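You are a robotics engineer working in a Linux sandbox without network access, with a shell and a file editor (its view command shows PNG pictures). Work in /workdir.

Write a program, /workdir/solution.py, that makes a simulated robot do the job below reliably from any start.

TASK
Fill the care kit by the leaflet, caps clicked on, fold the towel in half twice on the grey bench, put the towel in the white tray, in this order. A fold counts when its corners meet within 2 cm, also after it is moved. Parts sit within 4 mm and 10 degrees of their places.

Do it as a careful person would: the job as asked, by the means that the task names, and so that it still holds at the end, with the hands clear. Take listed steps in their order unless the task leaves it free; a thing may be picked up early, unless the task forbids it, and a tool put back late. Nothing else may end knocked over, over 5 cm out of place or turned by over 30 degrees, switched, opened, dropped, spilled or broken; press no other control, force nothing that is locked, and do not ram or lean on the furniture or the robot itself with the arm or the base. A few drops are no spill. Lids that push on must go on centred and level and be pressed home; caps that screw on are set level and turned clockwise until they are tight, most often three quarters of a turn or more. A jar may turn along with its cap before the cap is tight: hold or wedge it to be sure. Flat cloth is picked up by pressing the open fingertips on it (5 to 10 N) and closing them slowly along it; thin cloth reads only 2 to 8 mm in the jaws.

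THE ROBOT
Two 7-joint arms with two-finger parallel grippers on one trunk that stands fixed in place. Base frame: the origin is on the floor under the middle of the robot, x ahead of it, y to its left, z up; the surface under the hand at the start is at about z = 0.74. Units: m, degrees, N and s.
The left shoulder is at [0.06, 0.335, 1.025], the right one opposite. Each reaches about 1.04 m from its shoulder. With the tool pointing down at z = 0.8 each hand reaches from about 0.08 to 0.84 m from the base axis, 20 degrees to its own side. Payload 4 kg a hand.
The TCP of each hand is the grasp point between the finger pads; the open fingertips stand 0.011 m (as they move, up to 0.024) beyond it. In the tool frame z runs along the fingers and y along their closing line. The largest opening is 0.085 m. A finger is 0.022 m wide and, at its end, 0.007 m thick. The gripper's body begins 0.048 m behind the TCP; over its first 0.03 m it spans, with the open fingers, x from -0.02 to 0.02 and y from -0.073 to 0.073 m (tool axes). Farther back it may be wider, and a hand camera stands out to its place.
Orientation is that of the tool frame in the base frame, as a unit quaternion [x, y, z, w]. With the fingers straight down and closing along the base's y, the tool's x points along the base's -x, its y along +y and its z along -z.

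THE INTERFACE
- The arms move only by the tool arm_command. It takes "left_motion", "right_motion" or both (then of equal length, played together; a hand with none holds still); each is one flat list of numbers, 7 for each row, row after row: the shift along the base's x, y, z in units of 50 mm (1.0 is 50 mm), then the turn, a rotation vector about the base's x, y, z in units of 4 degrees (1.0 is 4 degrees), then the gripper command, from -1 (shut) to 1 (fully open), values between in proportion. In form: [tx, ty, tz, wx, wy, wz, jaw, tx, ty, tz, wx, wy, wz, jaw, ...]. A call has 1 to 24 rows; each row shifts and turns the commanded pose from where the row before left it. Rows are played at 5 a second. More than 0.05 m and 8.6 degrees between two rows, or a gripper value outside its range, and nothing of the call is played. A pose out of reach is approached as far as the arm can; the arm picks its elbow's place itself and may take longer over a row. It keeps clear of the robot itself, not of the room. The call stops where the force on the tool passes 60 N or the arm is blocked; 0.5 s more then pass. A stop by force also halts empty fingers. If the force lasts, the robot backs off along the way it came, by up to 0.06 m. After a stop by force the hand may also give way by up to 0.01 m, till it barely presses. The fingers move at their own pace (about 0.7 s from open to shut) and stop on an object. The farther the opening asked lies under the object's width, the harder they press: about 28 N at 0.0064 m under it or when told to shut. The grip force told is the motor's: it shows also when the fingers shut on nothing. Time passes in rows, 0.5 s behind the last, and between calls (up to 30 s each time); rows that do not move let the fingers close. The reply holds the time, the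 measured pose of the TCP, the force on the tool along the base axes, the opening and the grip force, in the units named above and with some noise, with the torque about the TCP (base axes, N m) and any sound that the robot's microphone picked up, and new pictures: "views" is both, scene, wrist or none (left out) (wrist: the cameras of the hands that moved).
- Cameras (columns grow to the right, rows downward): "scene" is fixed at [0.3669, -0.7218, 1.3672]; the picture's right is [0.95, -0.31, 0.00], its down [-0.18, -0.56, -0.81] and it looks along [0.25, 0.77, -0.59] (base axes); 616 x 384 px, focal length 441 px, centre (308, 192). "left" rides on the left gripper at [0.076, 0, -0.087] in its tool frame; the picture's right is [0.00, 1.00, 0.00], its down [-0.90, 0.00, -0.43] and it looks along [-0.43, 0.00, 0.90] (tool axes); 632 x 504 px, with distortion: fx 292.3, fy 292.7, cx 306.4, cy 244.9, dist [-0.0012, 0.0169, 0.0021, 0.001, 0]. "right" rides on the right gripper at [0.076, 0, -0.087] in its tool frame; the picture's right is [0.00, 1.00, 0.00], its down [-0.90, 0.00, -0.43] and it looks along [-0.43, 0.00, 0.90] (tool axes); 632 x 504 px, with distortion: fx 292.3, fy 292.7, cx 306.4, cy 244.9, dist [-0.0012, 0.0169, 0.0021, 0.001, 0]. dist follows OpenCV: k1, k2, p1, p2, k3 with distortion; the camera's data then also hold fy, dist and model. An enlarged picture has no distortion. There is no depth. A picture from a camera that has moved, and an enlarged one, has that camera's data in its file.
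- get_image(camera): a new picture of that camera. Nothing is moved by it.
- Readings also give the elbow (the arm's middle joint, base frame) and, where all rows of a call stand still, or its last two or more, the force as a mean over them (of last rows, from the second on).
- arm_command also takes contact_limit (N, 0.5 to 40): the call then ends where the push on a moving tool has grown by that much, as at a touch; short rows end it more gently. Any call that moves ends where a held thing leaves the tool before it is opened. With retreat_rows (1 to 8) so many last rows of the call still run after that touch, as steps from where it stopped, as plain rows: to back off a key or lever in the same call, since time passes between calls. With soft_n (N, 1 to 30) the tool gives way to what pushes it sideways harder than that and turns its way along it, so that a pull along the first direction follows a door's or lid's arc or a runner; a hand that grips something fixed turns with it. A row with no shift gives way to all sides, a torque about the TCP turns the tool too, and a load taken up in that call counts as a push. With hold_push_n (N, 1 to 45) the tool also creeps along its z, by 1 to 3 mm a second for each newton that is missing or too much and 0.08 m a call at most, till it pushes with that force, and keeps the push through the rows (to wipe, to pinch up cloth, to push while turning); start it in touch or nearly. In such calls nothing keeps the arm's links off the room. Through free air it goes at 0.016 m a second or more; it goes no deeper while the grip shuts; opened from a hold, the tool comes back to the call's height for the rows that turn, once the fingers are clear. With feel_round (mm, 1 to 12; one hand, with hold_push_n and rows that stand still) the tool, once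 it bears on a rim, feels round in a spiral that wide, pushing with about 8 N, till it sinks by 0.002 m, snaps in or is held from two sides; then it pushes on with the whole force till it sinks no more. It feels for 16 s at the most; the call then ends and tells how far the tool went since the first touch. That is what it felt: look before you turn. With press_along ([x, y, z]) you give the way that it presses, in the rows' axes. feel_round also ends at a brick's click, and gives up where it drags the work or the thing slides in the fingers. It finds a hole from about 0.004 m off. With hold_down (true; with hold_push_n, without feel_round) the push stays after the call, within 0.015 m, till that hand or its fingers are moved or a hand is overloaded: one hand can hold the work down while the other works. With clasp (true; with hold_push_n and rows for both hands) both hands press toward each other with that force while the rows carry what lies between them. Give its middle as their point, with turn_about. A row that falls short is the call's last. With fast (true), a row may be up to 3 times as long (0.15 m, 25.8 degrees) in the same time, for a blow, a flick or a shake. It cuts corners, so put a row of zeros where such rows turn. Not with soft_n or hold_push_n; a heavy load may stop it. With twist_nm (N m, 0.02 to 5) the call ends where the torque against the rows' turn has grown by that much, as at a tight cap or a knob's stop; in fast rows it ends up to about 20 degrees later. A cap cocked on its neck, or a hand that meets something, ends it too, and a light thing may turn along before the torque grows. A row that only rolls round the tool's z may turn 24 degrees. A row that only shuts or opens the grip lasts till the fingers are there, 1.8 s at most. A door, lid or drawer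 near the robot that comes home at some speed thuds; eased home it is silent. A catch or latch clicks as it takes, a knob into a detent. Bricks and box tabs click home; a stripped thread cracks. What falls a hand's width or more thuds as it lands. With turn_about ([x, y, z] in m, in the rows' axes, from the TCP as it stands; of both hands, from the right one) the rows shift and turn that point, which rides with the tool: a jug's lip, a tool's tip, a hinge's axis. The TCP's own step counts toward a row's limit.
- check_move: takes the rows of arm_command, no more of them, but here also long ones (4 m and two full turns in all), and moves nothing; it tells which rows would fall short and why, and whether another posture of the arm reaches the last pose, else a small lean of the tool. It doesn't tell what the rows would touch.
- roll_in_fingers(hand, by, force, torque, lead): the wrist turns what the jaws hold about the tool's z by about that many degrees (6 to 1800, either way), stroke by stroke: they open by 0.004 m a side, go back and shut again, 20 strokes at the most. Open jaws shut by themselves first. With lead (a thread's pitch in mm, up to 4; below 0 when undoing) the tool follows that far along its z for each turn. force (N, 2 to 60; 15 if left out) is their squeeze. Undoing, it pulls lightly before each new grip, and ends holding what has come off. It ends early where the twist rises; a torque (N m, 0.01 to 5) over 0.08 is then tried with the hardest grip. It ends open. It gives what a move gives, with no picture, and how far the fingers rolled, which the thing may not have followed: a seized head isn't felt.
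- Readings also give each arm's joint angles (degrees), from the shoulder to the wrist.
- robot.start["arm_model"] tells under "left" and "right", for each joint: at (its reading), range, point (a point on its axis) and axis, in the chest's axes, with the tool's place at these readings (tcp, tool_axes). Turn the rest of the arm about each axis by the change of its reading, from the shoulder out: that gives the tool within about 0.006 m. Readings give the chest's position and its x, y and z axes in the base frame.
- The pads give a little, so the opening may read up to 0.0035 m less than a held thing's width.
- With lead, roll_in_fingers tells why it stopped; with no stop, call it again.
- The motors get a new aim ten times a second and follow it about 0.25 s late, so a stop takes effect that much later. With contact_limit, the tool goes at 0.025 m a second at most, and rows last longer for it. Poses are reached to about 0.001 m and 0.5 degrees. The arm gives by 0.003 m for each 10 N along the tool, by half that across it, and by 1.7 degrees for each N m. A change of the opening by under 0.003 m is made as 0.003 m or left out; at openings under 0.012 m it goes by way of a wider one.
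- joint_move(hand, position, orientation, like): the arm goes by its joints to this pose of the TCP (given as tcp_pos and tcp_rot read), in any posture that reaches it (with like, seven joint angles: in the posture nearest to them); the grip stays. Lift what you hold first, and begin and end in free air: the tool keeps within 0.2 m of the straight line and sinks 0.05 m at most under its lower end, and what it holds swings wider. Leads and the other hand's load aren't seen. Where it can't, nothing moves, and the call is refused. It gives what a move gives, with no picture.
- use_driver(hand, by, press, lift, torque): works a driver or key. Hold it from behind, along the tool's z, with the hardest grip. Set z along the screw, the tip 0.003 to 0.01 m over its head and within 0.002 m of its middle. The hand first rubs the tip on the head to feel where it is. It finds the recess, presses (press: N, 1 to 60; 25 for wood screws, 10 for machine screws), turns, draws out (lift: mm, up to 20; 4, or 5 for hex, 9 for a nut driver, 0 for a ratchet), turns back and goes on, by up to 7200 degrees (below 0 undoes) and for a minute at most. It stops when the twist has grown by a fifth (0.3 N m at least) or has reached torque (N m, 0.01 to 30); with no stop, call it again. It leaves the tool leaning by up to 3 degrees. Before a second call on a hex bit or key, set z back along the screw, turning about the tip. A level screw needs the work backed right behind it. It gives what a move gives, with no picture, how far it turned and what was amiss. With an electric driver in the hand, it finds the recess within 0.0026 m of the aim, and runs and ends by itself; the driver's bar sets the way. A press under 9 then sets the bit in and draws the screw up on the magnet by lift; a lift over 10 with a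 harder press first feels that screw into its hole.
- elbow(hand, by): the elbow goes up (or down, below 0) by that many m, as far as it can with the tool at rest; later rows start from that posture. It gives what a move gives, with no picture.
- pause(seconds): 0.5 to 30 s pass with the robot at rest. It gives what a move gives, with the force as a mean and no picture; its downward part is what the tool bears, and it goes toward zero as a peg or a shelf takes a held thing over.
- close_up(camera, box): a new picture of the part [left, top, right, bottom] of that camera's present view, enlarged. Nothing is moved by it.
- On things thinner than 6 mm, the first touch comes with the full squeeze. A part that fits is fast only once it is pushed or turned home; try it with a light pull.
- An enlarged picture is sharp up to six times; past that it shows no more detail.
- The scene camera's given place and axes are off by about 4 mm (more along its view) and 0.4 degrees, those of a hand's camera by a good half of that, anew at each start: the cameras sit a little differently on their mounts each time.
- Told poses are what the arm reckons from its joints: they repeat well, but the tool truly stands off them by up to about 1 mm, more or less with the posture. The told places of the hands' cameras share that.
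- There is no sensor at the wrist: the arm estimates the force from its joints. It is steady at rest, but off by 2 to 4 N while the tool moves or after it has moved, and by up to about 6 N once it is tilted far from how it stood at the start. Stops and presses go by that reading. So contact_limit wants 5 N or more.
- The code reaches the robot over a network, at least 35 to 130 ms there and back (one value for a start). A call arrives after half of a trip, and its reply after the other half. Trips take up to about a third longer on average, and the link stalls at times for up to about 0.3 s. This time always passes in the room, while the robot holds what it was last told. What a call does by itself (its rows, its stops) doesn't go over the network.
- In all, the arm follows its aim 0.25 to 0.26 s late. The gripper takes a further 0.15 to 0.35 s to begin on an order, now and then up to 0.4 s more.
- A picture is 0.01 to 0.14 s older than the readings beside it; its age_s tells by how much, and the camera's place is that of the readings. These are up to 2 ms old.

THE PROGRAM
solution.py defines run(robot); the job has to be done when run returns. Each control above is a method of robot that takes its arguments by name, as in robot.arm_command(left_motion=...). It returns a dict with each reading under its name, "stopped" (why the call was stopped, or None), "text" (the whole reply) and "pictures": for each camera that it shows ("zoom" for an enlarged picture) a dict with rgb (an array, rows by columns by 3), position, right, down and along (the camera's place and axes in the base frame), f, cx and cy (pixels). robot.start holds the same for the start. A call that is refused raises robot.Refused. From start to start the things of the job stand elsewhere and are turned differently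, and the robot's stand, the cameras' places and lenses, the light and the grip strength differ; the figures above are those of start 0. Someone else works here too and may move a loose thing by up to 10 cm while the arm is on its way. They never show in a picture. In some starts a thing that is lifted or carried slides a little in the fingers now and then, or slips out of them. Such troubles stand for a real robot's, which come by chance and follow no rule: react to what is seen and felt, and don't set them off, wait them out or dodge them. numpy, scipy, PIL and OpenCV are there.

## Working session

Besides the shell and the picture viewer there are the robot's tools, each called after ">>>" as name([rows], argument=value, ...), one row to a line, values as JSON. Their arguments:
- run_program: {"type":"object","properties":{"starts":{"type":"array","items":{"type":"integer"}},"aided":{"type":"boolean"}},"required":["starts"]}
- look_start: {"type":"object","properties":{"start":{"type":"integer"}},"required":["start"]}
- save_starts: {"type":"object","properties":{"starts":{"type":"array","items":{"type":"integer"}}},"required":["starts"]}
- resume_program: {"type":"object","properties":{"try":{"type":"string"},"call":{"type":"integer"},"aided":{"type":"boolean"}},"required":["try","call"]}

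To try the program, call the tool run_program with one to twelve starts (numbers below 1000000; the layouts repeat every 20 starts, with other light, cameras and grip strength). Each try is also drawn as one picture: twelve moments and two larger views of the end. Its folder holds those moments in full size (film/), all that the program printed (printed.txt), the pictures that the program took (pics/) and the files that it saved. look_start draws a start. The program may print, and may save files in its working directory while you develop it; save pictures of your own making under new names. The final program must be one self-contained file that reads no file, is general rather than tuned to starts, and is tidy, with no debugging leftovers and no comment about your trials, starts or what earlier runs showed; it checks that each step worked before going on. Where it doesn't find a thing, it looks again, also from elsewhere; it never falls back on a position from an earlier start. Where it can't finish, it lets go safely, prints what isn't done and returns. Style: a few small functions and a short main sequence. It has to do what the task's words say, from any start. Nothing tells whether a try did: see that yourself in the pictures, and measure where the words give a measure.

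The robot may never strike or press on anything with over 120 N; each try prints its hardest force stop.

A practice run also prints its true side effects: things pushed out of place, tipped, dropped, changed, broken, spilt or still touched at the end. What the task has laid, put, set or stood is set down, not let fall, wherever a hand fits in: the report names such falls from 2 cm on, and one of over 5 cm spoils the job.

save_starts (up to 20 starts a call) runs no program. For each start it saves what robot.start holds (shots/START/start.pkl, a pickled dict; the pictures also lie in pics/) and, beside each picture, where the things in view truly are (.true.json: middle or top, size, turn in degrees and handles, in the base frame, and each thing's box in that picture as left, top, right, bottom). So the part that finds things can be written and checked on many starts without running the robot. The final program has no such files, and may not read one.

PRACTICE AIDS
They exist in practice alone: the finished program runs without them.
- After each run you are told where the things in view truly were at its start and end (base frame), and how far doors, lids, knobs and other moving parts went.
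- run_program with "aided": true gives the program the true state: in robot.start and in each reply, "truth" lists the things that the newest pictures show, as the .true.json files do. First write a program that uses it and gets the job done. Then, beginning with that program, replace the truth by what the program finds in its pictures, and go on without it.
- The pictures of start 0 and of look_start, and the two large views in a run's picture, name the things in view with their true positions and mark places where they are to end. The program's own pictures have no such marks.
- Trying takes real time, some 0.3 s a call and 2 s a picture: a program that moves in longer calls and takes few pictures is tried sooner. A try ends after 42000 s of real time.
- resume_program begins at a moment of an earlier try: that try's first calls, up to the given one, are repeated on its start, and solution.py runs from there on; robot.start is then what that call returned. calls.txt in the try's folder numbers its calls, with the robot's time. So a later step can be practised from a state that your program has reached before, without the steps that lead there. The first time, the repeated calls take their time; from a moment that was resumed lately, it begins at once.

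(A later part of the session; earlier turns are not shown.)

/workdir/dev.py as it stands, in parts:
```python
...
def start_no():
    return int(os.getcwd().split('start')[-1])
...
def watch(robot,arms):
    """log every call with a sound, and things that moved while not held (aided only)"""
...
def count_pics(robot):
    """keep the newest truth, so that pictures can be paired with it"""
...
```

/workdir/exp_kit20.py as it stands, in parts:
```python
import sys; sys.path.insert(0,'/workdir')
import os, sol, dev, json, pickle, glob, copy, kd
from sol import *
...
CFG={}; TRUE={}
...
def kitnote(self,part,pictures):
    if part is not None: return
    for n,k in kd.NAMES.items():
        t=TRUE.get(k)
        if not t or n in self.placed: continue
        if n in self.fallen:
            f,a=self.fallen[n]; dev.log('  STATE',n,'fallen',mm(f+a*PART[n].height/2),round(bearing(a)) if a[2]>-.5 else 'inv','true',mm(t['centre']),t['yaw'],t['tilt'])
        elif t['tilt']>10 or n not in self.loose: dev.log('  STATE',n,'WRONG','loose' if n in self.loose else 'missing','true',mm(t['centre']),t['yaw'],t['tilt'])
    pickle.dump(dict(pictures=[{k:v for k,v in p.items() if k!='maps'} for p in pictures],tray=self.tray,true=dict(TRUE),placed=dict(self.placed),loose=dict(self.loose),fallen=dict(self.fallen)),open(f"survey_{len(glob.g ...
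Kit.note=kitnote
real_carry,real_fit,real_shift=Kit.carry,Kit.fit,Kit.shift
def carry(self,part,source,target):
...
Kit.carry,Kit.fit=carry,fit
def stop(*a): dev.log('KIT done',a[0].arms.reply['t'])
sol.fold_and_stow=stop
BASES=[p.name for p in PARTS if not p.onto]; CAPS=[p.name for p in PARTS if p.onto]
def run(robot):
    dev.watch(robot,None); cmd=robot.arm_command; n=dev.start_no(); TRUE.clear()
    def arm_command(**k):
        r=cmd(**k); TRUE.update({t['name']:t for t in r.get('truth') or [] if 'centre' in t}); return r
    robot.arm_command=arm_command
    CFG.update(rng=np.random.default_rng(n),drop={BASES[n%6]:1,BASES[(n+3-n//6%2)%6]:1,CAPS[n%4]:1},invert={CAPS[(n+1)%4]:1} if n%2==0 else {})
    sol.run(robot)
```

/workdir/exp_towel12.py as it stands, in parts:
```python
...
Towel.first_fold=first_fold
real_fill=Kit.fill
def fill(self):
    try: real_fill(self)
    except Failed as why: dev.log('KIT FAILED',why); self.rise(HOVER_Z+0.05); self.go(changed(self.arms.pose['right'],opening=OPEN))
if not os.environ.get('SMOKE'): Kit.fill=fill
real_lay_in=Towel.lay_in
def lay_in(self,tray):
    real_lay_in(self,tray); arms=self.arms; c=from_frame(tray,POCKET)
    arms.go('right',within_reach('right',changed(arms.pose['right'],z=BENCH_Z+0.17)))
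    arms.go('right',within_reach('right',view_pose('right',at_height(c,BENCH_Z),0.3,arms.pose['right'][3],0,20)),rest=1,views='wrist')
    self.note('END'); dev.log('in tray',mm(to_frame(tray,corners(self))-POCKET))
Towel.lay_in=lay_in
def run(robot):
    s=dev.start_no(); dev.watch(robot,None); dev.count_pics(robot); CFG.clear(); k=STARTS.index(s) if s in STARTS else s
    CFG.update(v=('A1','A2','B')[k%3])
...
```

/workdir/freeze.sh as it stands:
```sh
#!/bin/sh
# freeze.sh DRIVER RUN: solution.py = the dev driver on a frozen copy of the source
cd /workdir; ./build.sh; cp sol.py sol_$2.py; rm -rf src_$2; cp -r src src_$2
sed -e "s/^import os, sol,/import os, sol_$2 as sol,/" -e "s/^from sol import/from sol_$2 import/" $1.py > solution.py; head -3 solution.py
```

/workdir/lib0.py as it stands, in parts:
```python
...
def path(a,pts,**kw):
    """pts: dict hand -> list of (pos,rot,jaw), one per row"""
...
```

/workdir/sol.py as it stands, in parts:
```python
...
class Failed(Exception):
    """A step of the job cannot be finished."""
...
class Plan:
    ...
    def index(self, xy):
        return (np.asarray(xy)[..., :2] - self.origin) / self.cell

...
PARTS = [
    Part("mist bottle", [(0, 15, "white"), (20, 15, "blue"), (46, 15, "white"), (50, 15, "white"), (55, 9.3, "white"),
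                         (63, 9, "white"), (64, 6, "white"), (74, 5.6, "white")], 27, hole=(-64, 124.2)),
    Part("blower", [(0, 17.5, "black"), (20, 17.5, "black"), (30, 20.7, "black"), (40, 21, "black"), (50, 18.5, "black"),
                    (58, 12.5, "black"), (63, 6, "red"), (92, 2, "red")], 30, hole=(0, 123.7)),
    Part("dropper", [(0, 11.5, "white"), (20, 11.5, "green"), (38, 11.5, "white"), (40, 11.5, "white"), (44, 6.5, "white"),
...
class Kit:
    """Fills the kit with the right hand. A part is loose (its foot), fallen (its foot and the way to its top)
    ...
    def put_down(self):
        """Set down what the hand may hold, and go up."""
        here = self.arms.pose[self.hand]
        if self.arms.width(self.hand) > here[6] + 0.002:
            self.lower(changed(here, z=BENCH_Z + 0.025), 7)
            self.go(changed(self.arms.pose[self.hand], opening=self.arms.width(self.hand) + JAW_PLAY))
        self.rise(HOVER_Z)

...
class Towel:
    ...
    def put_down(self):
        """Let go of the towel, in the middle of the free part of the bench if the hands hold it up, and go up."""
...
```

```bash
cd /workdir && sed -n 1,330p src/d_fold.py
```

```text
class Pinches:
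    """Both hands upright on a line of the towel. The line's angle is the bearing from the right hand to the left."""
    length, widest = TOWEL_SIDE - BITE, 0.4

    def __init__(self, centre, angle, span, end_centre):
        self.span, self.turn, self.room = span, {}, 0.155
        for hand in HANDS:
            ends = [(a, easy_yaw(hand, self.point(hand, c, a))) for c, a in ((centre, angle), (end_centre, 90))]
            twist = {turn: max(abs(a + turn - easy) for a, easy in ends) for turn in range(-360, 541, 180)}
            outward = [turn for turn in twist if (turn % 360 == 180) == (hand == "left") and twist[turn] < 140]
            turn = min(outward or twist, key=twist.get)
            self.turn[hand] = min([turn + skew for skew in (0, 15, -15, 30, -30, 45, -45)], key=lambda t: max(
                18, np.linalg.norm(level_pose(hand, self.point(hand, centre, angle), 0.0, angle + t, BITE)[4:6])))
            self.room = self.room if outward else 0.22

    def point(self, hand, centre, angle):
        return centre + SIDE[hand] * self.span / 2 * heading(angle)

    def poses(self, centre, angle, up, opening=0.0, tilt=(0.0, 0.0)):
        """The hands lean apart as they need room."""
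        apart = np.clip((self.room - self.span) * 160, 0, 18)
        return {h: level_pose(h, self.point(h, centre, angle), up, angle + turn, opening,
                              tilt - SIDE[h] * apart * heading(angle + turn) * np.sign(heading(turn)[0]))
                for h, turn in self.turn.items()}

    def hanging(self, x, y, up):
        return self.poses(np.array([x, y - 0.4 * max(0.26 - self.span, 0.0)]), 90, up, tilt=X * np.clip((x - 0.26) * 200, -20, 0))


class Faces:
    """Both hands on the corners of an edge, which they hold from the sides by its faces."""
    length, widest = TOWEL_SIDE - AHEAD, TOWEL_SIDE - 2 * DEPTH + 0.016

    def __init__(self, span):
        self.span = min(span, TOWEL_SIDE - 2 * DEPTH - 0.012)

    def poses(self, centre, angle, up, turned):
        """The hands roll, so that the towel leaves them ahead (turned 0), downward (1) or backward (2)."""
        tilt = TILT + np.interp(turned, [0.0, 1.0, 1.5], [0, 10, -5])
        return {h: easy_face_pose(h, centre + SIDE[h] * self.span / 2 * heading(angle), up, angle - 90, tilt, 80 * turned, 8 * turned)
                for h in HANDS}

    def hanging(self, x, y, up):
        return self.poses(np.array([x, y]), 90, up, 1.0)

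    def flat(self, centre):
        return self.poses(centre + 0.118 * X, 90, 0.018, 1.4)


def drawn_back(p, way, rise, upright):
    """The leant hand with its fingertips drawn back level and raised, and leant less by upright degrees."""
    new = np.r_[p[:4], p[4:6] - upright * unit(p[4:6]), p[6]]
    return changed(new, fingertip(p) + at_height(-way * unit(p[4:6]), rise) - fingertip(new))


def laying_way(centre, angle, swerve, tilts):
    """Poses of the right hand, which holds the folded towel by its corners, from over the tray's empty part till it lies there.
    The towel is drawn out along its diagonal, far enough to leave no pleat, and swerves to pass clear of the parts in the foam."""
    end, draw = from_frame(np.r_[centre, angle], [-0.058, -0.047]), 0.182 * heading(angle + 45 + swerve)
    return [easy_face_pose("right", end + along * draw, 0.018 + 0.146 * rise, angle + 45 * turned, np.interp(turned, [0, 1], tilts), 90 * turned)
            for along, rise, turned in LAY]


class Towel:
    """Spreads, folds and stows the towel. The corners that the heap is pinched by stay creased; creased points to their side."""

    def __init__(self, arms):
        self.arms = arms
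        self.front = self.left = self.spot = None
        self.creased = np.zeros(2)
        self.flat = self.missed = False

    # ------------------------------------------------------------ looking

    def view(self, target, distance, yaw, lean=9.0, off_axis=16.5, outward=None, **others):
        """The left hand's picture of a place on the bench."""
        p = within_reach("left", view_pose(at_height(target, BENCH_Z), distance, yaw, lean, off_axis), outward)
        self.arms.move({"left": p, **others}, step=0.05, rest=1, views="wrist")
        return self.arms.seen("left")

    def survey_bench(self):
        """Measure the bench's front and left edges, and the left camera's mounting."""
        for target, yaw in (((0.42, 0.28), 270), ((0.35, 0.25), 180), ((0.45, 0.1), 270), ((0.45, 0.45), 270)):
            pictures = [self.view(target, 0.52, yaw)]
            guess = find_bench(pictures[0])
            if guess is None:
                continue
            pictures += [self.view(guess[:2] + place, 0.26, yaw, 0, 20, X)
                         for place, yaw in (((0.14, -0.05), 270), ((0.07, -0.1), 180), ((0.14, -0.06), 90))]
            corner, mount, share = fit_edges(bench_edges, [dict(p, rgb=p["rgb"][..., 2:].repeat(3, axis=2)) for p in pictures],
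                                             guess, np.zeros(6), 0.012)
            print("bench", corner.round(4).tolist(), (mount * 1000).round(1), round(share, 2))
            if share > 0.6:
                self.arms.mount["left"] = mount
                self.front, self.left = from_frame(corner, [0.0, -0.15])[0], from_frame(corner, [0.12, 0.0])[1]
                self.spot = np.array([np.clip(0.36, self.front + 0.035, self.front + 0.085) + TOWEL_SIDE / 2, self.left - 0.17])
                return
        raise Failed("the bench's edges were not found")

    def park(self, y):
        """The right hand's waiting pose. A twisted arm is brought there at once, from far enough back to swing clear of the leaflet."""
        arms, p = self.arms, pose([0.48, y, BENCH_Z + 0.28], 205)
        if arms.twisted("right"):
            here = arms.pose["right"]
            back = changed(here, [min(0.4 - here[0], 0.0), -0.04, 0.0], z=max(here[2], BENCH_Z + 0.23), opening=OPEN)
            arms.go("right", within_reach("right", back), step=0.05)
            arms.untwist("right", p)
        return p

    def on_bench(self, places):
        return (places[..., 0] > self.front + 0.003) & (places[..., 1] < self.left - 0.003)

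    def shape(self, picture, centre, half):
        """Outline and area of the towel round a place. Beyond the bench's edges, the floor is of a warm colour too."""
        plan = Plan(centre, half, 0.001, BENCH_Z + 0.003)
        return outline(plan, plan.draw(picture, warmth(picture)) > np.where(self.on_bench(plan.points), 0.45, 0.85))

    def shape_below(self, place, distance=0.24):
        """The towel's outline and area round a place, seen from straight above."""
        yaw = 90 if self.arms.pose["left"][3] < 150 else 270
        points, area = self.shape(self.view(place, distance, yaw, 0, 20, X), place, 0.17)
        self.note("find")
        if area < 0.002:
            raise Spoilt("the towel is not where it should be")
        return points, area

    def look(self, centre, room=0.0):
        """Outline and area of the towel, seen from above."""
        yaw = min((180, 270), key=lambda y: abs(y - self.arms.pose["left"][3]))
        picture = self.view(centre, 0.45, yaw, right=self.park(min(centre[1] - 0.38, -0.25) - room))
        self.arms.untwist("right")
        return self.shape(picture, centre, 0.35)

    def locate(self):
        """The towel's outline and area from right above it. It is looked for where it is laid out, then round about."""
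        for place in self.spot + [(0.0, -0.02), (0.0, -0.25), (0.2, 0.0), (-0.15, 0.0)]:
            points, area = self.look(place)
            if area > 0.004:
                middle = points.mean(axis=0)
                return self.look(middle) if np.linalg.norm(middle - place) > 0.08 else (points, area)
        raise Failed("the towel was not found on the bench")

    def find(self, corner, reach):
        """The corner as it is seen from straight above."""
        tip = tip_near(self.shape_below(corner.point(0.02, 0.02))[0], corner.place, heading(corner.angle - SIDE[corner.hand] * 45), reach)
        if tip is None:
            raise Spoilt("a corner is not where it should be")
        return Corner(corner.hand, tip.place, wrap(bearing(tip.inward) + SIDE[corner.hand] * 45))

    # ------------------------------------------------------------ handling cloth

    def sweep(self, poses, opening, sides):
        """Work the fingers slowly to an opening while one fingertip of each hand keeps its place."""
        paths, steps = {}, int(max(abs(opening - p[6]) for p in poses.values()) / 0.007) + 1
        for h, p in poses.items():
            gaps = p[6] + np.clip(np.arange(-1, steps + 2) / steps, 0, 1) * (opening - p[6])
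            sway = 0.0006 * rotation(p).apply([1.0, 0.0, 0.0])
            paths[h] = [changed(opened(p, gaps[k], sides[h]), sway * (k % 2), opening=gaps[k + 1]) for k in range(steps + 2)]
        if self.arms.play(paths):
            self.arms.move({h: path[-1] for h, path in paths.items()}, rest=2)

    def press(self, poses, force):
        """Set the fingertips down. Returns the poses in which they press with that force."""
        arms = self.arms
        arms.move({h: changed(p, 0.025 * UP) for h, p in poses.items()}, step=0.025, rest=2)
        free = {h: arms.force(h)[2] for h in poses}
        poses = {h: changed(p, -(0.001 + 0.0003 * force) * UP) for h, p in poses.items()}
        arms.move({h: changed(p, 0.012 * UP) for h, p in poses.items()}, poses, step=0.02, rest=2)
        return {h: changed(p, np.clip((arms.force(h)[2] - free[h] - force) * 0.0003, -0.003, 0.006) * UP) for h, p in poses.items()}

    def glide(self, *goals, speed=0.02, rest=0, **options):
        """Move through the goals with a gentle start and stop, so that the towel does not swing."""
        hands = list(goals[0])
        nodes = np.array([[self.arms.pose[h] for h in hands]] + [[goal[h] for h in hands] for goal in goals])
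        spans = np.abs(np.diff(nodes, axis=0))
        cost = np.maximum(np.linalg.norm(spans[..., :3], axis=-1) / speed,
                          (spans[..., 3] + np.linalg.norm(spans[..., 4:6], axis=-1)) / 8).max(axis=1)
        run = np.r_[0, np.cumsum(cost + 1e-6)]
        pace = np.r_[np.convolve(np.ones(int(np.ceil(run[-1]))), np.ones(4) / 4), np.zeros(rest)]
        reached = np.cumsum(pace) / pace.sum() * run[-1]
        return self.arms.play({h: [np.array([np.interp(r, run, column) for column in nodes[:, k].T]) for r in reached]
                               for k, h in enumerate(hands)}, **options)

    def gripping(self, hand):
        return self.arms.pose[hand][6] == 0.0 and self.arms.width(hand) > THICKNESS[1][0]

    def feels(self, hand, layers):
        """Whether what the fingers hold is as thick as so many layers."""
        return THICKNESS[layers][0] < self.arms.width(hand) < THICKNESS[layers][1]

    def carry(self, *goals, **options):
        """Glide with the towel in every hand that moves."""
        why = self.glide(*goals, **options)
        if why or not all(map(self.gripping, goals[0])):
            raise Spoilt(why or "the towel is not in the fingers")

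    def let_go(self, hands, opening):
        """Open the fingers, draw them back and go up."""
        arms = self.arms
        arms.move({h: changed(arms.pose[h], opening=opening) for h in hands}, rest=1)
        back = {h: within_reach(h, changed(arms.pose[h], -0.05 * rotation(arms.pose[h]).apply(UP))) for h in hands}
        arms.move(back, {h: within_reach(h, changed(p, 0.05 * UP)) for h, p in back.items()}, step=0.025)

    def withdraw(self, uppers, way=0.035, rise=0.003, upright=0.0):
        """Lift the upper fingers, which are on these sides, and draw the lower ones out from under the towel."""
        arms = self.arms
        self.sweep({h: arms.pose[h] for h in uppers}, 0.018, {h: -side for h, side in uppers.items()})
        back = {h: within_reach(h, drawn_back(arms.pose[h], way, rise, upright)) for h in uppers}
        arms.move(back, step=0.012)
        arms.move({h: within_reach(h, changed(p, 0.08 * UP)) for h, p in back.items()}, rest=1)
        self.note("off")

    def put_down(self):
        """Let go of the towel, in the middle of the free part of the bench if the hands hold it up, and go up."""
        arms = self.arms
        shut = [h for h in HANDS if arms.pose[h][6] == 0.0]
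        ends = [fingertip(arms.pose[h]) for h in shut if self.gripping(h)]
        if any(end[2] > BENCH_Z + 0.04 for end in ends):
            middle = np.mean(ends, axis=0)
            shift = at_height(self.spot - middle[:2], 0.0)
            self.glide(*[{h: within_reach(h, changed(arms.pose[h], step)) for h in shut} for step in (
                0.04 * UP, shift - 0.06 * np.r_[X, 0.0] + 0.04 * UP, shift + np.r_[0.06 * X, BENCH_Z + 0.05 - middle[2]])], speed=0.03)
        if shut:
            self.let_go(shut, 0.05)

    def push(self, stops, force):
        """Set the left hand's open fingertips on the towel and take it through the stops, each a dict of poses by hand."""
        arms, start = self.arms, stops[0]["left"]
        arms.go("left", changed(start, 0.1 * UP), step=0.05)
        arms.untwist("left")
        sunk = self.press({"left": start}, force)["left"][:3] - start[:3]
        self.glide(*[dict(stop, left=changed(stop["left"], sunk)) for stop in stops], speed=0.015)
        arms.go("left", changed(stops[-1]["left"], 0.02 * UP), changed(stops[-1]["left"], 0.08 * UP), step=0.03)
        self.note("slid")

    def at_edge(self, x, out, up, opening, tilt=FLAT):
        """The left hand, held nearly flat, with the end of its lower pad so far out from the bench's left edge."""
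        return face_pose("left", np.array([x, self.left + out]), up, 0.0, opening, tilt)

    def take_left(self, place, grip):
        """Wedge the left hand's lower finger under what droops over the left edge beside a corner's place, and shut.
        If what it gets is too thick or too thin, it lets go again. Returns whether it holds."""
        arms, x = self.arms, place[0] + grip.ahead
        clear, wedge = [[self.at_edge(x, out, up, 0.078, tilt) for out, up, tilt in way]
                        for way in (CLEAR_OF_EDGE, WEDGE if place[1] > self.left + 0.022 else SHORT_WEDGE)]
        arms.go("left", *clear, step=0.04)
        arms.go("left", *wedge, step=0.012, rest=1)
        self.note("under")
        self.sweep({"left": arms.pose["left"]}, 0.0, {"left": -1.0})
        arms.go("left", arms.pose["left"], rest=1)
        self.note("gripped")
        if self.feels("left", grip.layers):
            return True
        self.sweep({"left": arms.pose["left"]}, 0.03, {"left": -1.0})
        arms.go("left", changed(arms.pose["left"], 0.02 * np.r_[Y, 0.0]), *clear[::-1], step=0.025)
        return False

    def pulled_corner(self, end, square):
        """Where a corner lies after it was pulled to a place beyond the left edge, and whether it can be gripped there.
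        What droops is out of sight. The folded towel is measured by its inner side, for it slides off if it is pulled too far."""
        ahead, aim = end.place
        points = self.shape_below(end.point(0.02, 0.075 if square else 0.035), 0.3 if square else 0.24)[0]
        x = points[np.abs(points[:, 1] - self.left + 0.012) < 0.012, 0].min(initial=9.0) - (aim - self.left + 0.024) * heading(end.angle)[1]
        x = min(x, max(ahead, x - 0.012))
        beside = points[np.abs(points[:, 0] - x - 0.035) < 0.035, 1]
        y = beside.min(initial=9.0) + TOWEL_SIDE / 2 + 0.007 if square else beside.max(initial=-9.0)
        print("   edge", round(x - ahead, 3), "overhang", round(y - self.left, 3), round(beside.max(initial=-9.0) - self.left, 3))
        if abs(y - self.left) > 0.08 or abs(x - ahead) > 0.05:
            raise Spoilt("the towel's corner did not come along")
        if square and -0.01 < y - aim < 0.008:
            return np.array([x, (y + aim) / 2 - 0.002]), True
        if not square and self.left + 0.003 < y < aim + 0.013:
            return np.array([x, aim]), True
        return np.array([x, y + 0.004]), False

    def pulls(self, corner, grip):
        """Pull a corner out over the bench's left edge and yield its place, for each try at a grip.
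        A right hand that holds the towel follows, with more slack each time."""
        farthest = SHOULDER["left"][0] + np.sqrt(0.634 ** 2 - (self.left + 0.05) ** 2) - grip.ahead
        ahead = min(max(corner.place[0], 0.31, self.front + 0.05), farthest)
        for out, apart in zip(grip.overhangs, (0.262, 0.238, 0.22)):
            end = Corner("left", np.array([ahead, self.left + out]), grip.angle)
            stops = [{"left": pad_pose(c, grip.layers)} for c in (corner, end)]
            if self.gripping("right"):
                stops[0]["right"], stops[1]["right"] = self.arms.pose["right"], easy_face_pose("right", end.point(AHEAD, apart), 0.022, 0.0)
            self.push(stops, 6.0)
            place, ready = self.pulled_corner(end, grip is SQUARE)
            if ready:
                yield place
            corner = Corner("left", place, grip.angle)
        raise Spoilt("the left hand did not get the towel's edge")

    def hanging_tip(self, views, place):
        """The corner that hangs free near a place, as the right hand sees it from these views, or None."""
        arms, pictures, pixels = self.arms, [], []
        for view in views:
            arms.go("right", view, step=0.025, rest=2, views="wrist")
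            self.note("flank")
            wide = arms.seen("right")
            pictures.append(arms.close_up("right", wide, place, 0.07))
            mask = warmth(pictures[-1], bench_colour(wide)) > np.where(self.on_bench(sight_ends(pictures[-1])), 0.61, 0.85)
            pixels.append(lowest_point(pictures[-1], mask, place, 0.062))
        if any(pixel is None for pixel in pixels):
            return None
        tip, miss = triangulate(pictures, pixels, place)
        print("   flank", ((tip - place) * 1000).round().tolist(), round(miss * 1000, 1))
        self.note("tip", tip)
        return tip if miss < 0.004 and np.linalg.norm(tip - place) < 0.055 and tip[2] > BENCH_Z + 0.01 else None

    def take_right(self, corner):
        """The left hand pinches the right side edge up, and the right hand shuts on the corner that then hangs free.
        Its far finger keeps short of the cloth beyond the pinch. If that fails, the edge is set down again;
        the next try leaves a flap of another length."""
        arms, yaw = self.arms, 270 + corner.angle
        flap = FLAPS["missed" if self.missed else "creased" if self.creased @ (X + Y) < -0.5 else "clean"]
        pinch = touch_pose(corner.point(flap + BITE / 2, 0.028), PLY, yaw, (0.0, 0.0), BITE)
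        lifted = touch_pose(corner.point(flap - 0.005, 0.028), 0.06 + flap / 2, yaw, -35 * heading(corner.angle + 90), 0.0)

        def round_tip(tip, *shifts):
            def poses(back):
                p = face_pose("right", tip, 0.0, corner.angle, 0.0, 55, np.interp(tip[2] - lifted[2], [-0.04, -0.015], [-65, -10]), back)
                return [changed(p, tip + rotation(p).apply(np.add([AHEAD, 0.0, DEPTH], shift)) - fingertip(p), opening=0.07) for shift in shifts]
            return eased("right", poses)

        low = at_height(corner.point(flap - 0.04, -0.017), BENCH_Z + 0.035)
        wait, = round_tip(low, (0.03, 0.0, -0.13))
        arms.move({"left": changed(pinch, 0.08 * UP), "right": wait}, step=0.05)
        self.sweep(self.press({"left": pinch}, PRESS), 0.0, {"left": -1.0})
```

```bash
cd /workdir && sed -n 330,620p src/d_fold.py
```

```text
        self.sweep(self.press({"left": pinch}, PRESS), 0.0, {"left": -1.0})
        pinched = arms.pose["left"]
        self.carry({"left": lifted})
        for aside in (0.0, 0.016, -0.016):
            tip = self.hanging_tip(round_tip(low, *[(-0.015, aside + y, -0.09) for y in (0.027, -0.027)]), low + [-0.005, -0.003, 0.033])
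            if tip is None:
                continue
            narrower = np.clip((tip - fingertip(lifted)) @ rotation(wait).apply([0.0, 1.0, 0.0]) + 0.005, 0.0, 0.02)
            before, grip = [changed(p, opening=p[6] - narrower) for p in round_tip(tip, *[(0.0, -narrower / 2, z) for z in (-0.05, 0.0)])]
            arms.go("right", before, grip, step=0.015, rest=1, contact_limit=15)
            arms.go("right", changed(grip, opening=0.0), rest=1)
            self.note("rightgrip")
            if self.feels("right", 1):
                self.missed = False
                self.let_go(["left"], 0.04)
                return self.carry({"right": easy_face_pose("right", corner.point(AHEAD - 0.01, DEPTH + 0.01), 0.022, corner.angle)})
            arms.go("right", grip, before, step=0.025)
        self.missed = not self.missed
        arms.go("right", wait, step=0.025)
        self.carry({"left": changed(pinched, 0.012 * UP)})
        raise Spoilt("the right hand did not get the corner")

    # ------------------------------------------------------------ spreading

    def raised(self, hold, centre, angle):
        """The way up from two pinches to where the towel hangs free."""
        top = np.array([self.front + 0.08, self.spot[1]])
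        return [hold.poses(centre + share * (top - centre), angle + share * (90 - angle), up)
                for share, up in ((0.3, 0.16), (0.65, 0.26))] + [hold.hanging(*top, hold.length + 0.047)]

    def approach(self, hold, centre, angle):
        """The way to just above two pinches."""
        poses = hold.poses(centre, angle, 0.1, BITE)
        return {h: within_reach(h, changed(p, at_height(0.03 * SIDE[h] * heading(angle), 0.08))) for h, p in poses.items()}, poses

    def choose_grip(self, options, skip):
        """The best pair of tips that the hands can take and lay out, after skipping so many."""
        usable = []
        for _, grip in options[:12]:
            centre, angle, span, _ = grip.line()
            hold = Pinches(centre, angle, span, self.spot)
            ok = self.arms.reaches(*self.approach(hold, centre, angle), hold.poses(centre, angle, 0.0, BITE), *self.raised(hold, centre, angle))
            print("option", (centre * 1000).round().tolist(), round(angle), round(span, 3), hold.turn, ok)
            usable += [(grip, hold)] * ok
            if len(usable) > skip:
                break
        if not usable:
            raise Failed("the towel shows no edge that the hands can take")
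        return usable[-1]

    def comb(self, hold, flat=False):
        """Pull the hanging towel taut between the hands, and draw it onto the bench over the front edge, if flat then all of it."""
        arms, y, top = self.arms, self.spot[1], hold.length + 0.047
        self.note("lifted")
        before = hold.span - np.linalg.norm(fingertip(arms.pose["left"]) - fingertip(arms.pose["right"]))
        hold.span = min(hold.span + 0.12, hold.widest)
        arms.move(hold.hanging(self.front + 0.08, y, top), step=0.005, contact_limit=5)
        hold.span = before + np.linalg.norm(fingertip(arms.pose["left"]) - fingertip(arms.pose["right"])) - 0.005
        print("span", round(hold.span, 3))
        self.carry(hold.hanging(self.front + 0.06, y, top))
        end = hold.flat(self.spot) if flat else hold.hanging(self.spot[0] - TOWEL_SIDE / 2 + hold.length - 0.015, y, 0.055)
        self.carry(*[hold.hanging(self.front + x, y, up) for x, up in ((-0.035, top - 0.02), (-0.035, top - 0.11), (0.12, 0.09))], end, rest=1)
        self.note("drawn")

    def lay_out(self, grip, hold):
        """Pinch the towel up by two tips, comb it and let go. The inner fingers keep their place as they shut."""
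        arms = self.arms
        above, near = self.approach(hold, *grip.line()[:2])
        arms.move(above, step=0.05)
        for hand in HANDS:
            arms.untwist(hand)
        arms.move(near, step=0.05, rest=2, views="wrist")
        grip.ends = {h: t.quality > 0.1 and tip_near(self.shape(arms.seen(h), t.place, 0.16)[0], t.place, t.inward, 0.015) or t
                     for h, t in grip.ends.items()}
        centre, angle, hold.span, inward = grip.line()
        poses = self.press(hold.poses(centre, angle, PLY / 2, BITE, inward * np.degrees(PLY / BITE)), PRESS)
        self.note("pressed")
        self.sweep(poses, 0.0, {h: np.round(rotation(p).apply([0.0, 1.0, 0.0])[:2] @ inward * 0.7) for h, p in poses.items()})
        self.note("shut")
        hold.span -= 0.008
        self.carry(hold.poses(centre + inward * BITE / 2, angle, 0.04), speed=0.02)
        self.carry(*self.raised(hold, centre, angle), speed=0.04)
        self.creased = np.array([-inward, heading(angle)]) @ self.creased if self.creased.any() else X
        self.flat = False
        self.comb(hold)
        self.glide(hold.hanging(arms.pose["left"][0] + 0.02, self.spot[1], 0.005), rest=1)
        self.let_go(HANDS, 0.06)

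    def spread(self):
        """Lay the towel out till its near corners are clean. Returns them."""
        best, stalled, combed = 0.0, 0, False
        for _ in range(7):
            points, area = self.locate()
            self.note(f"look area {area:.4f}")
            best, stalled = max(best, area), 0 if area > best + 0.003 or area > 0.078 else stalled + 1
            found = [t for t in tips(points) if self.on_bench(t.place)]
            print([((t.place * 1000).round().tolist(), round(t.angle), round(float(t.quality), 2)) for t in found if t.angle < 125])
            corners = near_corners(points, area)
            if corners:
                return corners
            try:
                self.lay_out(*self.choose_grip(ranked(points, found, combed, self.creased), stalled // 2 % 2))
                combed = True
            except Spoilt as trouble:
                print("SPOILT", trouble)
                self.put_down()
                combed = False
        raise Failed("the towel could not be spread out")

    # ------------------------------------------------------------ folding

    def take_edge(self, left, right):
        """Take the near corners by their faces, the right one first, and lift the towel.
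        If the left hand gets no grip, the right one draws the towel back from the edge."""
        arms, grip = self.arms, CREASED if self.creased @ (X - Y) < -0.5 else CLEAN
        self.take_right(self.find(right, 0.03))
        self.note("right off")
        back = changed(arms.pose["right"], -0.01 * UP)
        try:
            next(place for place in self.pulls(self.find(left, 0.1), grip) if self.take_left(place, grip))
        except Spoilt:
            self.carry({"right": back}, rest=1)
            self.withdraw({"right": -1.0})
            raise
        self.note("left off")
        ends = [fingertip(arms.pose[h])[:2] for h in HANDS]
        hold = Faces(np.linalg.norm(ends[0] - ends[1]))
        centre, angle, top = np.mean(ends, axis=0), bearing(ends[0] - ends[1]), np.array([self.front + 0.08, self.spot[1]])
        self.carry({h: changed(arms.pose[h], 0.015 * UP) for h in HANDS}, hold.poses(centre, angle, 0.04, 0.0))
        self.note("held")
        self.carry(*[hold.poses(centre + share * (top - centre), angle + share * (90 - angle), up, turned)
                     for share, up, turned in ((0.3, 0.16, 0.8), (1.0, hold.length + 0.047, 1.0))], speed=0.04)
        return hold

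    def draw_out(self):
        """Bring the towel to lie flat with its far edge in the hands. Each pass swaps the near and the far edge;
        creased corners must be in the hands in the last one, so that they end up inside."""
        for _ in range(6):
            hold = self.take_edge(*self.spread())
            last = self.flat and self.creased[0] < 0.4
            self.creased, self.flat = self.creased * [-1, 1], True
            self.comb(hold, flat=not last)
            if last:
                return hold
            self.withdraw(SIDE)
        raise Spoilt("the towel does not stay flat")

    def first_fold(self, hold):
        """Lay the far edge, which the hands hold, onto the near one. If its corners are not clean, it is laid back.
        The hands stop short by what the corners creep on when they are let go."""
        arms, radius = self.arms, TOWEL_SIDE / 2 - AHEAD
        near = {h: fingertip(arms.pose[h])[:2] + (0.045 - hold.length) * X + SIDE[h] * 0.02 * Y for h in HANDS}
        uneven = (hold.span + 0.005 + 2 * DEPTH - TOWEL_SIDE) / 2

        def arc(turn):
            left, right = [near[h] + turn / 180 * creep * X for h, creep in zip(HANDS, (0.002, 0.01))]
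            along, ahead = unit(left - right), AHEAD + radius * (1 + heading(turn)[0])
            return hold.poses((left + right) / 2 - ahead * across(along) + uneven * along, bearing(along),
                              0.011 + 0.7 * radius * heading(turn)[1], np.interp(turn, [8, 45, 75, 170], [1.5, 1.0, 1.0, 0.0]))

        for turns, reach in (((45, 60, 75, 90, 105), 0.09), ((120, 140), 0.04)):
            self.carry(*map(arc, turns), rest=1, views="wrist")
            self.note("arc")
            seen = {h: outermost(self.shape(arms.seen(h), near[h], 0.16)[0], Corner(h, near[h], 0.0), reach) for h in HANDS}
            near = {h: place for h, (place, _) in seen.items()}
            self.note("near", seen)
        if max(gap for _, gap in seen.values()) > 0.013 or not 0.272 < np.linalg.norm(near["left"] - near["right"]) < 0.31 \
                or abs(uneven) > 0.008:
            self.carry(*map(arc, (120, 90, 60, 45)), hold.flat(self.spot), speed=0.03, rest=1)
            self.withdraw(SIDE)
            raise Spoilt("the corners are not clean")
        self.carry(arc(155), arc(168), arc(180), speed=0.012, rest=1)
        self.note("landed")
        self.withdraw(SIDE)

    def second_fold(self):
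        """Pull the left end over the bench's edge, grip it and peel it over onto the right end. Returns the corners there.
        It goes beyond them by what it creeps back later."""
        points, area = self.look(self.spot - 0.075 * X, 0.3)
        self.note("FOLD1")
        if not neat(points, area, TOWEL_SIDE):
            raise Spoilt("the first fold is askew")
        corners = quad(points)
        angle = bearing(corners[0] - corners[1]) - 90
        left = Corner("left", self.find(Corner("left", corners[0], angle), 0.03).place, angle)
        for end in self.pulls(left, STRIP):
            near = self.find(Corner("right", end - 0.285 * Y, 0.0), 0.05).place
            self.note("stack", near)
            if self.take_left(end, STRIP):
                break
        self.note("left off")
        start, corners = fingertip(self.arms.pose["left"])[:2], Corner("right", near, bearing(end - near) - 90)
        goal = corners.point(start[0] - end[0] + 0.001, end[1] - start[1] - 0.0065)
        way = [{"left": face_pose("left", start + share * (goal - start), up, share * corners.angle, 0.0, tilt)} for share, up, tilt in PEEL]
        self.carry(*way[:-4])
        self.carry(*way[-4:], speed=0.015, rest=1)
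        self.note("over")
        self.withdraw({"left": -1.0})
        return corners

    # ------------------------------------------------------------ stowing

    def check_folded(self, corners):
        """Look whether the towel is a neat square. Returns its corners as they are seen."""
        points, area = self.shape_below(corners.point(0.075, 0.075), 0.3)
        self.note("FOLD2")
        tip = tip_near(points, corners.place, heading(corners.angle + 45), 0.04)
        if not neat(points, area, TOWEL_SIDE / 2) or tip is None:
            raise Spoilt("the second fold is askew")
        return Corner("right", tip.place, (cv2.minAreaRect((points * 1000).astype(np.float32))[2] + 45) % 90 - 45)

    def pick_folded(self, corners):
        """Turn the folded towel's open side out over the left edge, and take it with the left hand. Returns the corners' place."""
        return next(place for place in self.pulls(Corner("left", corners.place, corners.angle + 90), SQUARE) if self.take_left(place, SQUARE))

    def hand_over(self, place):
        """Lift the folded towel, whose corners lie at a place beside the left hand's fingers, and pass them to the right hand.
        Till that has them, the gripped edge is kept level, or the layers would part; then the corners are turned up.
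        The right fingers slide up to the corners nearly shut, which straightens them."""
        arms = self.arms
        self.note("left off")
        start, top = fingertip(arms.pose["left"])[:2], np.array([max(0.4, self.front + 0.12), self.left - 0.22])
        self.carry(*[{"left": face_pose("left", start + share * (top - start), up, 0.0, 0.0, tilt, roll)} for share, up, tilt, roll in LIFT],
                   speed=0.025, rest=2)

        def both(turn, further):
            left, right = [face_pose(h, top, LIFT[-1][1] + turn / 900, 0.0, 0.0, tilt, 90) for h, tilt in zip(HANDS, (LIFT[-1][2] + turn, 88 - turn))]
            tips = fingertip(left) + rotation(left).apply([place[0] - start[0], 0.0, start[1] - place[1]])
            return {"left": left, "right": changed(right, tips + rotation(right).apply([STACK_GRIP[0] + further, 0.0, STACK_GRIP[1]]) - fingertip(right))}

        for further in (0.0, 0.008):
            grip = both(0, further)["right"]
            before, below = [changed(grip, rotation(grip).apply([0.028, 0.0, z]), opening=0.07) for z in (-0.07, 0.0)]
            arms.go("right", before, step=0.05)
            self.note("offered")
            arms.go("right", below, step=0.02, rest=1)
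            arms.go("right", changed(below, opening=0.016), rest=1)
            arms.go("right", changed(grip, opening=0.016), step=0.01, rest=1)
            self.note("combed")
            arms.go("right", grip, rest=1)
            self.note("right off")
            if self.feels("right", 4):
                self.carry(*[both(turn, further) for turn in (11, 22, 33, 43)])
                self.note("both")
                self.let_go(["left"], 0.03)
                arms.go("left", changed(arms.pose["left"], 0.12 * np.r_[Y, 0.0]))
                self.note("passed")
                return
            self.let_go(["right"], 0.07)
        raise Spoilt("the right hand did not get all layers")

    def choose_way(self, tray):
        """The easiest way into the tray's empty part. The right hand keeps off the foam's side, and if it can off the leaflet's;
        leant too far, it would touch the rim."""
        centre = from_frame(tray, POCKET)
        easy, ways = easy_yaw("right", centre), []
        for side, tilts in itertools.product(SWERVE, LAY_TILTS):
            angle = easy - 157 + wrap(tray[2] + side - easy + 157)
            way = laying_way(centre, angle, SWERVE[side], tilts)
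            strain = max(abs(stretch("right", p) - 0.48) for p in way) + max(abs(p[3] - easy) for p in way) / 1500
            lean = max(np.linalg.norm(p[4:6]) for p in way)
            ways.append((strain + 0.15 * max(heading(angle)[1], 0.0) + 0.03 * max(lean - 50, 0.0) - sum(tilts) / 200, way))
        for _, way in sorted(ways, key=lambda option: option[0]):
            if self.arms.reaches(*[{"right": p} for p in (*way, drawn_back(way[-1], *OUT_OF_TRAY))]):
                print("way", round(way[-1][3] - 180), np.round([np.linalg.norm(p[4:6]) for p in way]).tolist())
                return [{"right": p} for p in way]
        raise Spoilt("the tray is out of reach")

    def lay_in(self, tray):
        """Lay the towel that hangs in the right hand into the tray."""
        way = self.choose_way(tray)
        self.carry(way[0], speed=0.03, rest=2)
        self.note("overtray")
        self.carry(*way[1:], speed=0.018, rest=1)
        self.note("laid")
        self.withdraw({"right": -1.0}, *OUT_OF_TRAY)

    def check_stowed(self, tray):
        """Look whether the towel lies in the tray's empty part as a neat square."""
        arms, centre = self.arms, from_frame(tray, POCKET)
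        arms.go("right", within_reach("right", changed(arms.pose["right"], z=BENCH_Z + 0.17)))
        view = view_pose(at_height(centre, BENCH_Z), 0.3, arms.pose["right"][3], 0, 20)
        arms.go("right", within_reach("right", view), rest=1, views="wrist")
        points, area = self.shape(arms.seen("right"), centre, 0.14)
        self.note("END")
        if not neat(points, area, TOWEL_SIDE / 2) or np.abs(to_frame(tray, points) - POCKET).max() > 0.112:
            raise Failed("the towel does not lie neatly in the tray")
```

```bash
cd /workdir && grep -n "kitnote" -A14 dev.py | head -40; grep -n "def install" -A25 dev.py; grep -h "KIT done" runs/077_start*/log.txt | tr '\n' ' '; cat dev.py | grep -n "def watch" -A40 | head -60
```

```text
22:    if hasattr(sol,'Kit'): sol.Kit.note=kitnote
23-    play=sol.Arms.play
24-    def p(self,paths,**o):
25-        why=play(self,paths,**o)
26-        if why and 'as was asked' not in why:
27-            log('!!',why,{h:np.round(v[-1],3).tolist() for h,v in paths.items()}); (lambda *a: None)('!!',[l for l in self.reply['text'].split('\n') if not any(k in l for k in('chest','torque','elbow:','grip','tcp_rot'))])
28-        return why
29-    sol.Arms.play=p
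30-def watch(robot,arms):
31-    """log every call with a sound, and things that moved while not held (aided only)"""
32-    TR={t['name']:t for t in robot.start.get('truth') or [] if 'centre' in t}; HELD={}
33-    cmd=robot.arm_command; JL=open('joints.jsonl','a')
34-    def arm_command(**k):
35-        r=cmd(**k)
36-        JL.write(json.dumps({'t':r['t'],'stop':r['stopped'],'opt':{a:b for a,b in k.items() if 'motion' not in a},'rows':max(len(v) for a,v in k.items() if 'motion' in a)//7,**{h:{'p':r[h+'_tcp_pos'],'q':r[h+'_tcp_rot'],'j':r[h+'_joint angles'],'e':r[h+'_elbow'],'f':r[h+'_force'],'w':r[h+'_gripper_width']} for h in('left','right') if h+'_motion' in k},'text':r['text'].split('\n')[:2]})+'\n'); JL.flush()
--
48:def kitnote(self,part,shift):
49-    import kd; sol=sys.modules[type(self).__module__]
50-    r=self.arms.reply; a=truth(r,kd.NAMES[part.name])
51-    if not a: return
52-    if part.onto: b=np.array(truth(r,kd.NAMES[part.onto])['centre'][:2])
53-    else: return log('  true tilt',a['tilt'])
54-    R=sol.rotation(self.arms.pose['right']).inv()
55-    log('  aimerr',(R.apply(sol.at_height(shift[:2]-(b-a['centre'][:2]),0.))*1000).round(1)[:2].tolist(),a['tilt'])
56-
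57-PICS={}
58-def count_pics(robot):
59-    """keep the newest truth, so that pictures can be paired with it"""
60-    for name in('arm_command','get_image','close_up'):
61-        def wrap(f):
62-            def g(**k):
19:def install(sol):
20-    sol.print=log
21-    if hasattr(sol,'Towel'): sol.Towel.note=note
22-    if hasattr(sol,'Kit'): sol.Kit.note=kitnote
23-    play=sol.Arms.play
24-    def p(self,paths,**o):
25-        why=play(self,paths,**o)
26-        if why and 'as was asked' not in why:
27-            log('!!',why,{h:np.round(v[-1],3).tolist() for h,v in paths.items()}); (lambda *a: None)('!!',[l for l in self.reply['text'].split('\n') if not any(k in l for k in('chest','torque','elbow:','grip','tcp_rot'))])
28-        return why
29-    sol.Arms.play=p
30-def watch(robot,arms):
31-    """log every call with a sound, and things that moved while not held (aided only)"""
32-    TR={t['name']:t for t in robot.start.get('truth') or [] if 'centre' in t}; HELD={}
33-    cmd=robot.arm_command; JL=open('joints.jsonl','a')
34-    def arm_command(**k):
35-        r=cmd(**k)
36-        JL.write(json.dumps({'t':r['t'],'stop':r['stopped'],'opt':{a:b for a,b in k.items() if 'motion' not in a},'rows':max(len(v) for a,v in k.items() if 'motion' in a)//7,**{h:{'p':r[h+'_tcp_pos'],'q':r[h+'_tcp_rot'],'j':r[h+'_joint angles'],'e':r[h+'_elbow'],'f':r[h+'_force'],'w':r[h+'_gripper_width']} for h in('left','right') if h+'_motion' in k},'text':r['text'].split('\n')[:2]})+'\n'); JL.flush()
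37-        snd=[l for l in r['text'].split('\n') if 'heard' in l]
38-        if snd: log('   ',snd,r['t'])
39-        for t in r.get('truth') or []:
40-            if 'centre' not in t or t['name']=='towel': continue
41-            old=TR.get(t['name']); TR[t['name']]=t; n=t['name']
42-            rel=np.subtract(t['centre'],r['right_tcp_pos'])
43-            if np.linalg.norm(rel[:2])<0.012 and r['right_grip_force']>8: TR[n]=None
44-            elif old and np.linalg.norm(np.subtract(old['centre'],t['centre']))>0.003: log('  MOVED',n,old['centre'],t['centre'],old['yaw'],t['yaw'],t['tilt'],'t',r['t'],'tcp',r['right_tcp_pos'])
KIT done 251.5 KIT done 264.0 KIT done 238.6 KIT done 244.9 KIT done 245.0 KIT done 253.7 KIT done 242.3 KIT done 246.4 KIT done 236.3 KIT done 245.6 KIT done 257.1 KIT done 242.4 30:def watch(robot,arms):
31-    """log every call with a sound, and things that moved while not held (aided only)"""
32-    TR={t['name']:t for t in robot.start.get('truth') or [] if 'centre' in t}; HELD={}
33-    cmd=robot.arm_command; JL=open('joints.jsonl','a')
34-    def arm_command(**k):
35-        r=cmd(**k)
36-        JL.write(json.dumps({'t':r['t'],'stop':r['stopped'],'opt':{a:b for a,b in k.items() if 'motion' not in a},'rows':max(len(v) for a,v in k.items() if 'motion' in a)//7,**{h:{'p':r[h+'_tcp_pos'],'q':r[h+'_tcp_rot'],'j':r[h+'_joint angles'],'e':r[h+'_elbow'],'f':r[h+'_force'],'w':r[h+'_gripper_width']} for h in('left','right') if h+'_motion' in k},'text':r['text'].split('\n')[:2]})+'\n'); JL.flush()
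37-        snd=[l for l in r['text'].split('\n') if 'heard' in l]
38-        if snd: log('   ',snd,r['t'])
39-        for t in r.get('truth') or []:
40-            if 'centre' not in t or t['name']=='towel': continue
41-            old=TR.get(t['name']); TR[t['name']]=t; n=t['name']
42-            rel=np.subtract(t['centre'],r['right_tcp_pos'])
43-            if np.linalg.norm(rel[:2])<0.012 and r['right_grip_force']>8: TR[n]=None
44-            elif old and np.linalg.norm(np.subtract(old['centre'],t['centre']))>0.003: log('  MOVED',n,old['centre'],t['centre'],old['yaw'],t['yaw'],t['tilt'],'t',r['t'],'tcp',r['right_tcp_pos'])
45-        return r
46-    robot.arm_command=arm_command
47-
48-def kitnote(self,part,shift):
49-    import kd; sol=sys.modules[type(self).__module__]
50-    r=self.arms.reply; a=truth(r,kd.NAMES[part.name])
51-    if not a: return
52-    if part.onto: b=np.array(truth(r,kd.NAMES[part.onto])['centre'][:2])
53-    else: return log('  true tilt',a['tilt'])
54-    R=sol.rotation(self.arms.pose['right']).inv()
55-    log('  aimerr',(R.apply(sol.at_height(shift[:2]-(b-a['centre'][:2]),0.))*1000).round(1)[:2].tolist(),a['tilt'])
56-
57-PICS={}
58-def count_pics(robot):
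59-    """keep the newest truth, so that pictures can be paired with it"""
60-    for name in('arm_command','get_image','close_up'):
61-        def wrap(f):
62-            def g(**k):
63-                r=f(**k)
64-                if r.get('pictures'): PICS.update(r['pictures']); PICS['truth']=truth(r,'towel') or PICS.get('truth')
65-                return r
66-            return g
67-        setattr(robot,name,wrap(getattr(robot,name)))
68-def snap(arms,tag,hand,corner,out):
69-    import pickle
70-    n=len(glob.glob('snap_*.pkl'))
```

```bash
cd /workdir && python3 - <<'EOF'
s=open('exp_towel19.py').read()
k=open('exp_kit20.py').read()
head,tail=s.split('def run(robot):')
kit=k[k.index('def kitnote'):k.index('def stop(')]
kit=kit.replace("real_carry,real_fit,real_shift=Kit.carry,Kit.fit,Kit.shift","real_carry,real_fit=Kit.carry,Kit.fit")
kit=kit.replace("    pickle.dump(dict(pictures=","    if self.arms.reply['t']>470: raise Failed('dev kit time limit')\n    if self.fallen: pickle.dump(dict(pictures=")
new=head.replace('import os, sol, dev, json, pickle, glob, copy','import os, sol, dev, json, pickle, glob, copy, kd')+'TRUE={}\n'+kit+'''real_fill=Kit.fill
def fill(self):
    try: real_fill(self)
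    except Failed as why: dev.log('KIT FAILED',why); self.put_down()
Kit.fill=fill
def run(robot):
    dev.watch(robot,None); dev.count_pics(robot); CFG.clear(); cmd=robot.arm_command; n=dev.start_no(); TRUE.clear()
    def arm_command(**k):
        r=cmd(**k); TRUE.update({t['name']:t for t in r.get('truth') or [] if 'centre' in t}); return r
    robot.arm_command=arm_command
    CFG.update(rng=np.random.default_rng(n),drop={PARTS[n%10].name:1},invert={})
    sol.run(robot)
LIMIT=420
'''
open('exp_towel21.py','w').write(new)
EOF
./freeze.sh exp_towel21 080; cat smoke_towel.py | head -40; timeout 200 python3 - <<'EOF'
import sys,os; sys.path.insert(0,'/workdir')
import runpy,fake
os.makedirs('/tmp/fake_start3',exist_ok=True); os.chdir('/tmp/fake_start3')
g=runpy.run_path('/workdir/solution.py'); print('loaded', g['Kit'].fill)
EOF
```

```text
import sys; sys.path.insert(0,'/workdir')
import os, sol_080 as sol, dev, json, pickle, glob, copy, kd
from sol_080 import *
import sys; sys.path.insert(0,'/workdir'); import os, importlib, builtins
import numpy as np, fake, sol, dev
os.environ['SMOKE']='1'; ex=importlib.import_module(sys.argv[1])
from sol import *
from truth import things
play=Arms.play; worst=[]
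def body(q):
    w=q[6]/2; pts=[]
    for z,x,y in((finger_length(q[6]),0.011,w+0.007),(0.0,0.011,w+0.009),(-0.02,0.014,w+0.02),(-0.035,0.018,w+0.03),(-0.05,0.02,max(w+0.03,0.05)),(-0.075,0.02,0.065),(-0.1,0.038,0.06)):
        pts+=[(a*x,b*y,z) for a in(-1,0,1) for b in(-1,1)]+([(a*x,0,z) for a in(-1,1)] if z<-0.04 else [(a*x,b*w,z) for a in(-1,1) for b in(-1,1)])
    for z in np.arange(-0.12,-0.36,-0.03): pts+=[(0.046*np.cos(a),0.046*np.sin(a),z) for a in np.arange(0,6.28,0.6)]
    pts+=[(x,y,z) for x in(0.06,0.095) for y in(-0.025,0,0.025) for z in(-0.08,-0.12)]
    return q[:3]+rotation(q).apply(pts)
gaps={}; lows={}
def p(self,paths,**o):
    for k in range(len(next(iter(paths.values())))):
        a,b=[body(paths[h][k] if h in paths else self.pose[h]) for h in HANDS]
        d=np.linalg.norm(a[:,None]-b,axis=-1).min()
        if d<0.04 and not o.get('contact_limit'): gaps[TAG[0]]=min(gaps.get(TAG[0],1),round(float(d),3))
        bx,by=dev.BENCH[dev.start_no()%20]
        for h,c in(('l',a),('r',b)):
            c=c[(c[:,0]>bx-0.396)&(c[:,1]<by+0.6425)]
            if len(c) and c[:,2].min()<0.742: lows[TAG[0]+h]=min(lows.get(TAG[0]+h,1),round(float(c[:,2].min())-0.74,3))
    if o.get('contact_limit')==5: paths={h:v[:1] for h,v in paths.items()}
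    for h,v in paths.items():
        for q in v:
            L=stretch(h,q)
            if stretch(h,q,-UPPER_ARM*UP)<0.33 and np.linalg.norm(q[4:6])>40: worst.append((TAG[0]+'^',h,round(float(stretch(h,q,-UPPER_ARM*UP)),3)))
            if L<0.255 or L>0.722: worst.append((TAG[0],h,round(float(L),3)))
    return play(self,paths,**o)
Arms.play=p; TAG=['']
sol.lowest_point=lambda p,m,place,r:project(p,place)
def rect(lo,hi):
    lo,hi=np.array(lo),np.array(hi); plan=Plan((lo+hi)/2,0.3,0.001,0.74); return outline(plan,((plan.points[...,:2]>lo)&(plan.points[...,:2]<hi)).all(axis=-1).astype(float))
def shape(self,picture,centre,half):
    import inspect
    fn=[f.function for f in inspect.stack()[1:5]]; x=self.spot[0]-0.136; y=self.spot[1]
    if 'locate' in fn:
        self.k=getattr(self,'k',0)+1
        return rect(self.spot-[0.1,0.12],self.spot+[0.1,0.12]) if self.k==1 else rect((x,y-0.148),(x+0.28,y+0.148))
loaded <function fill at 0x7f4a458cbc40>
```

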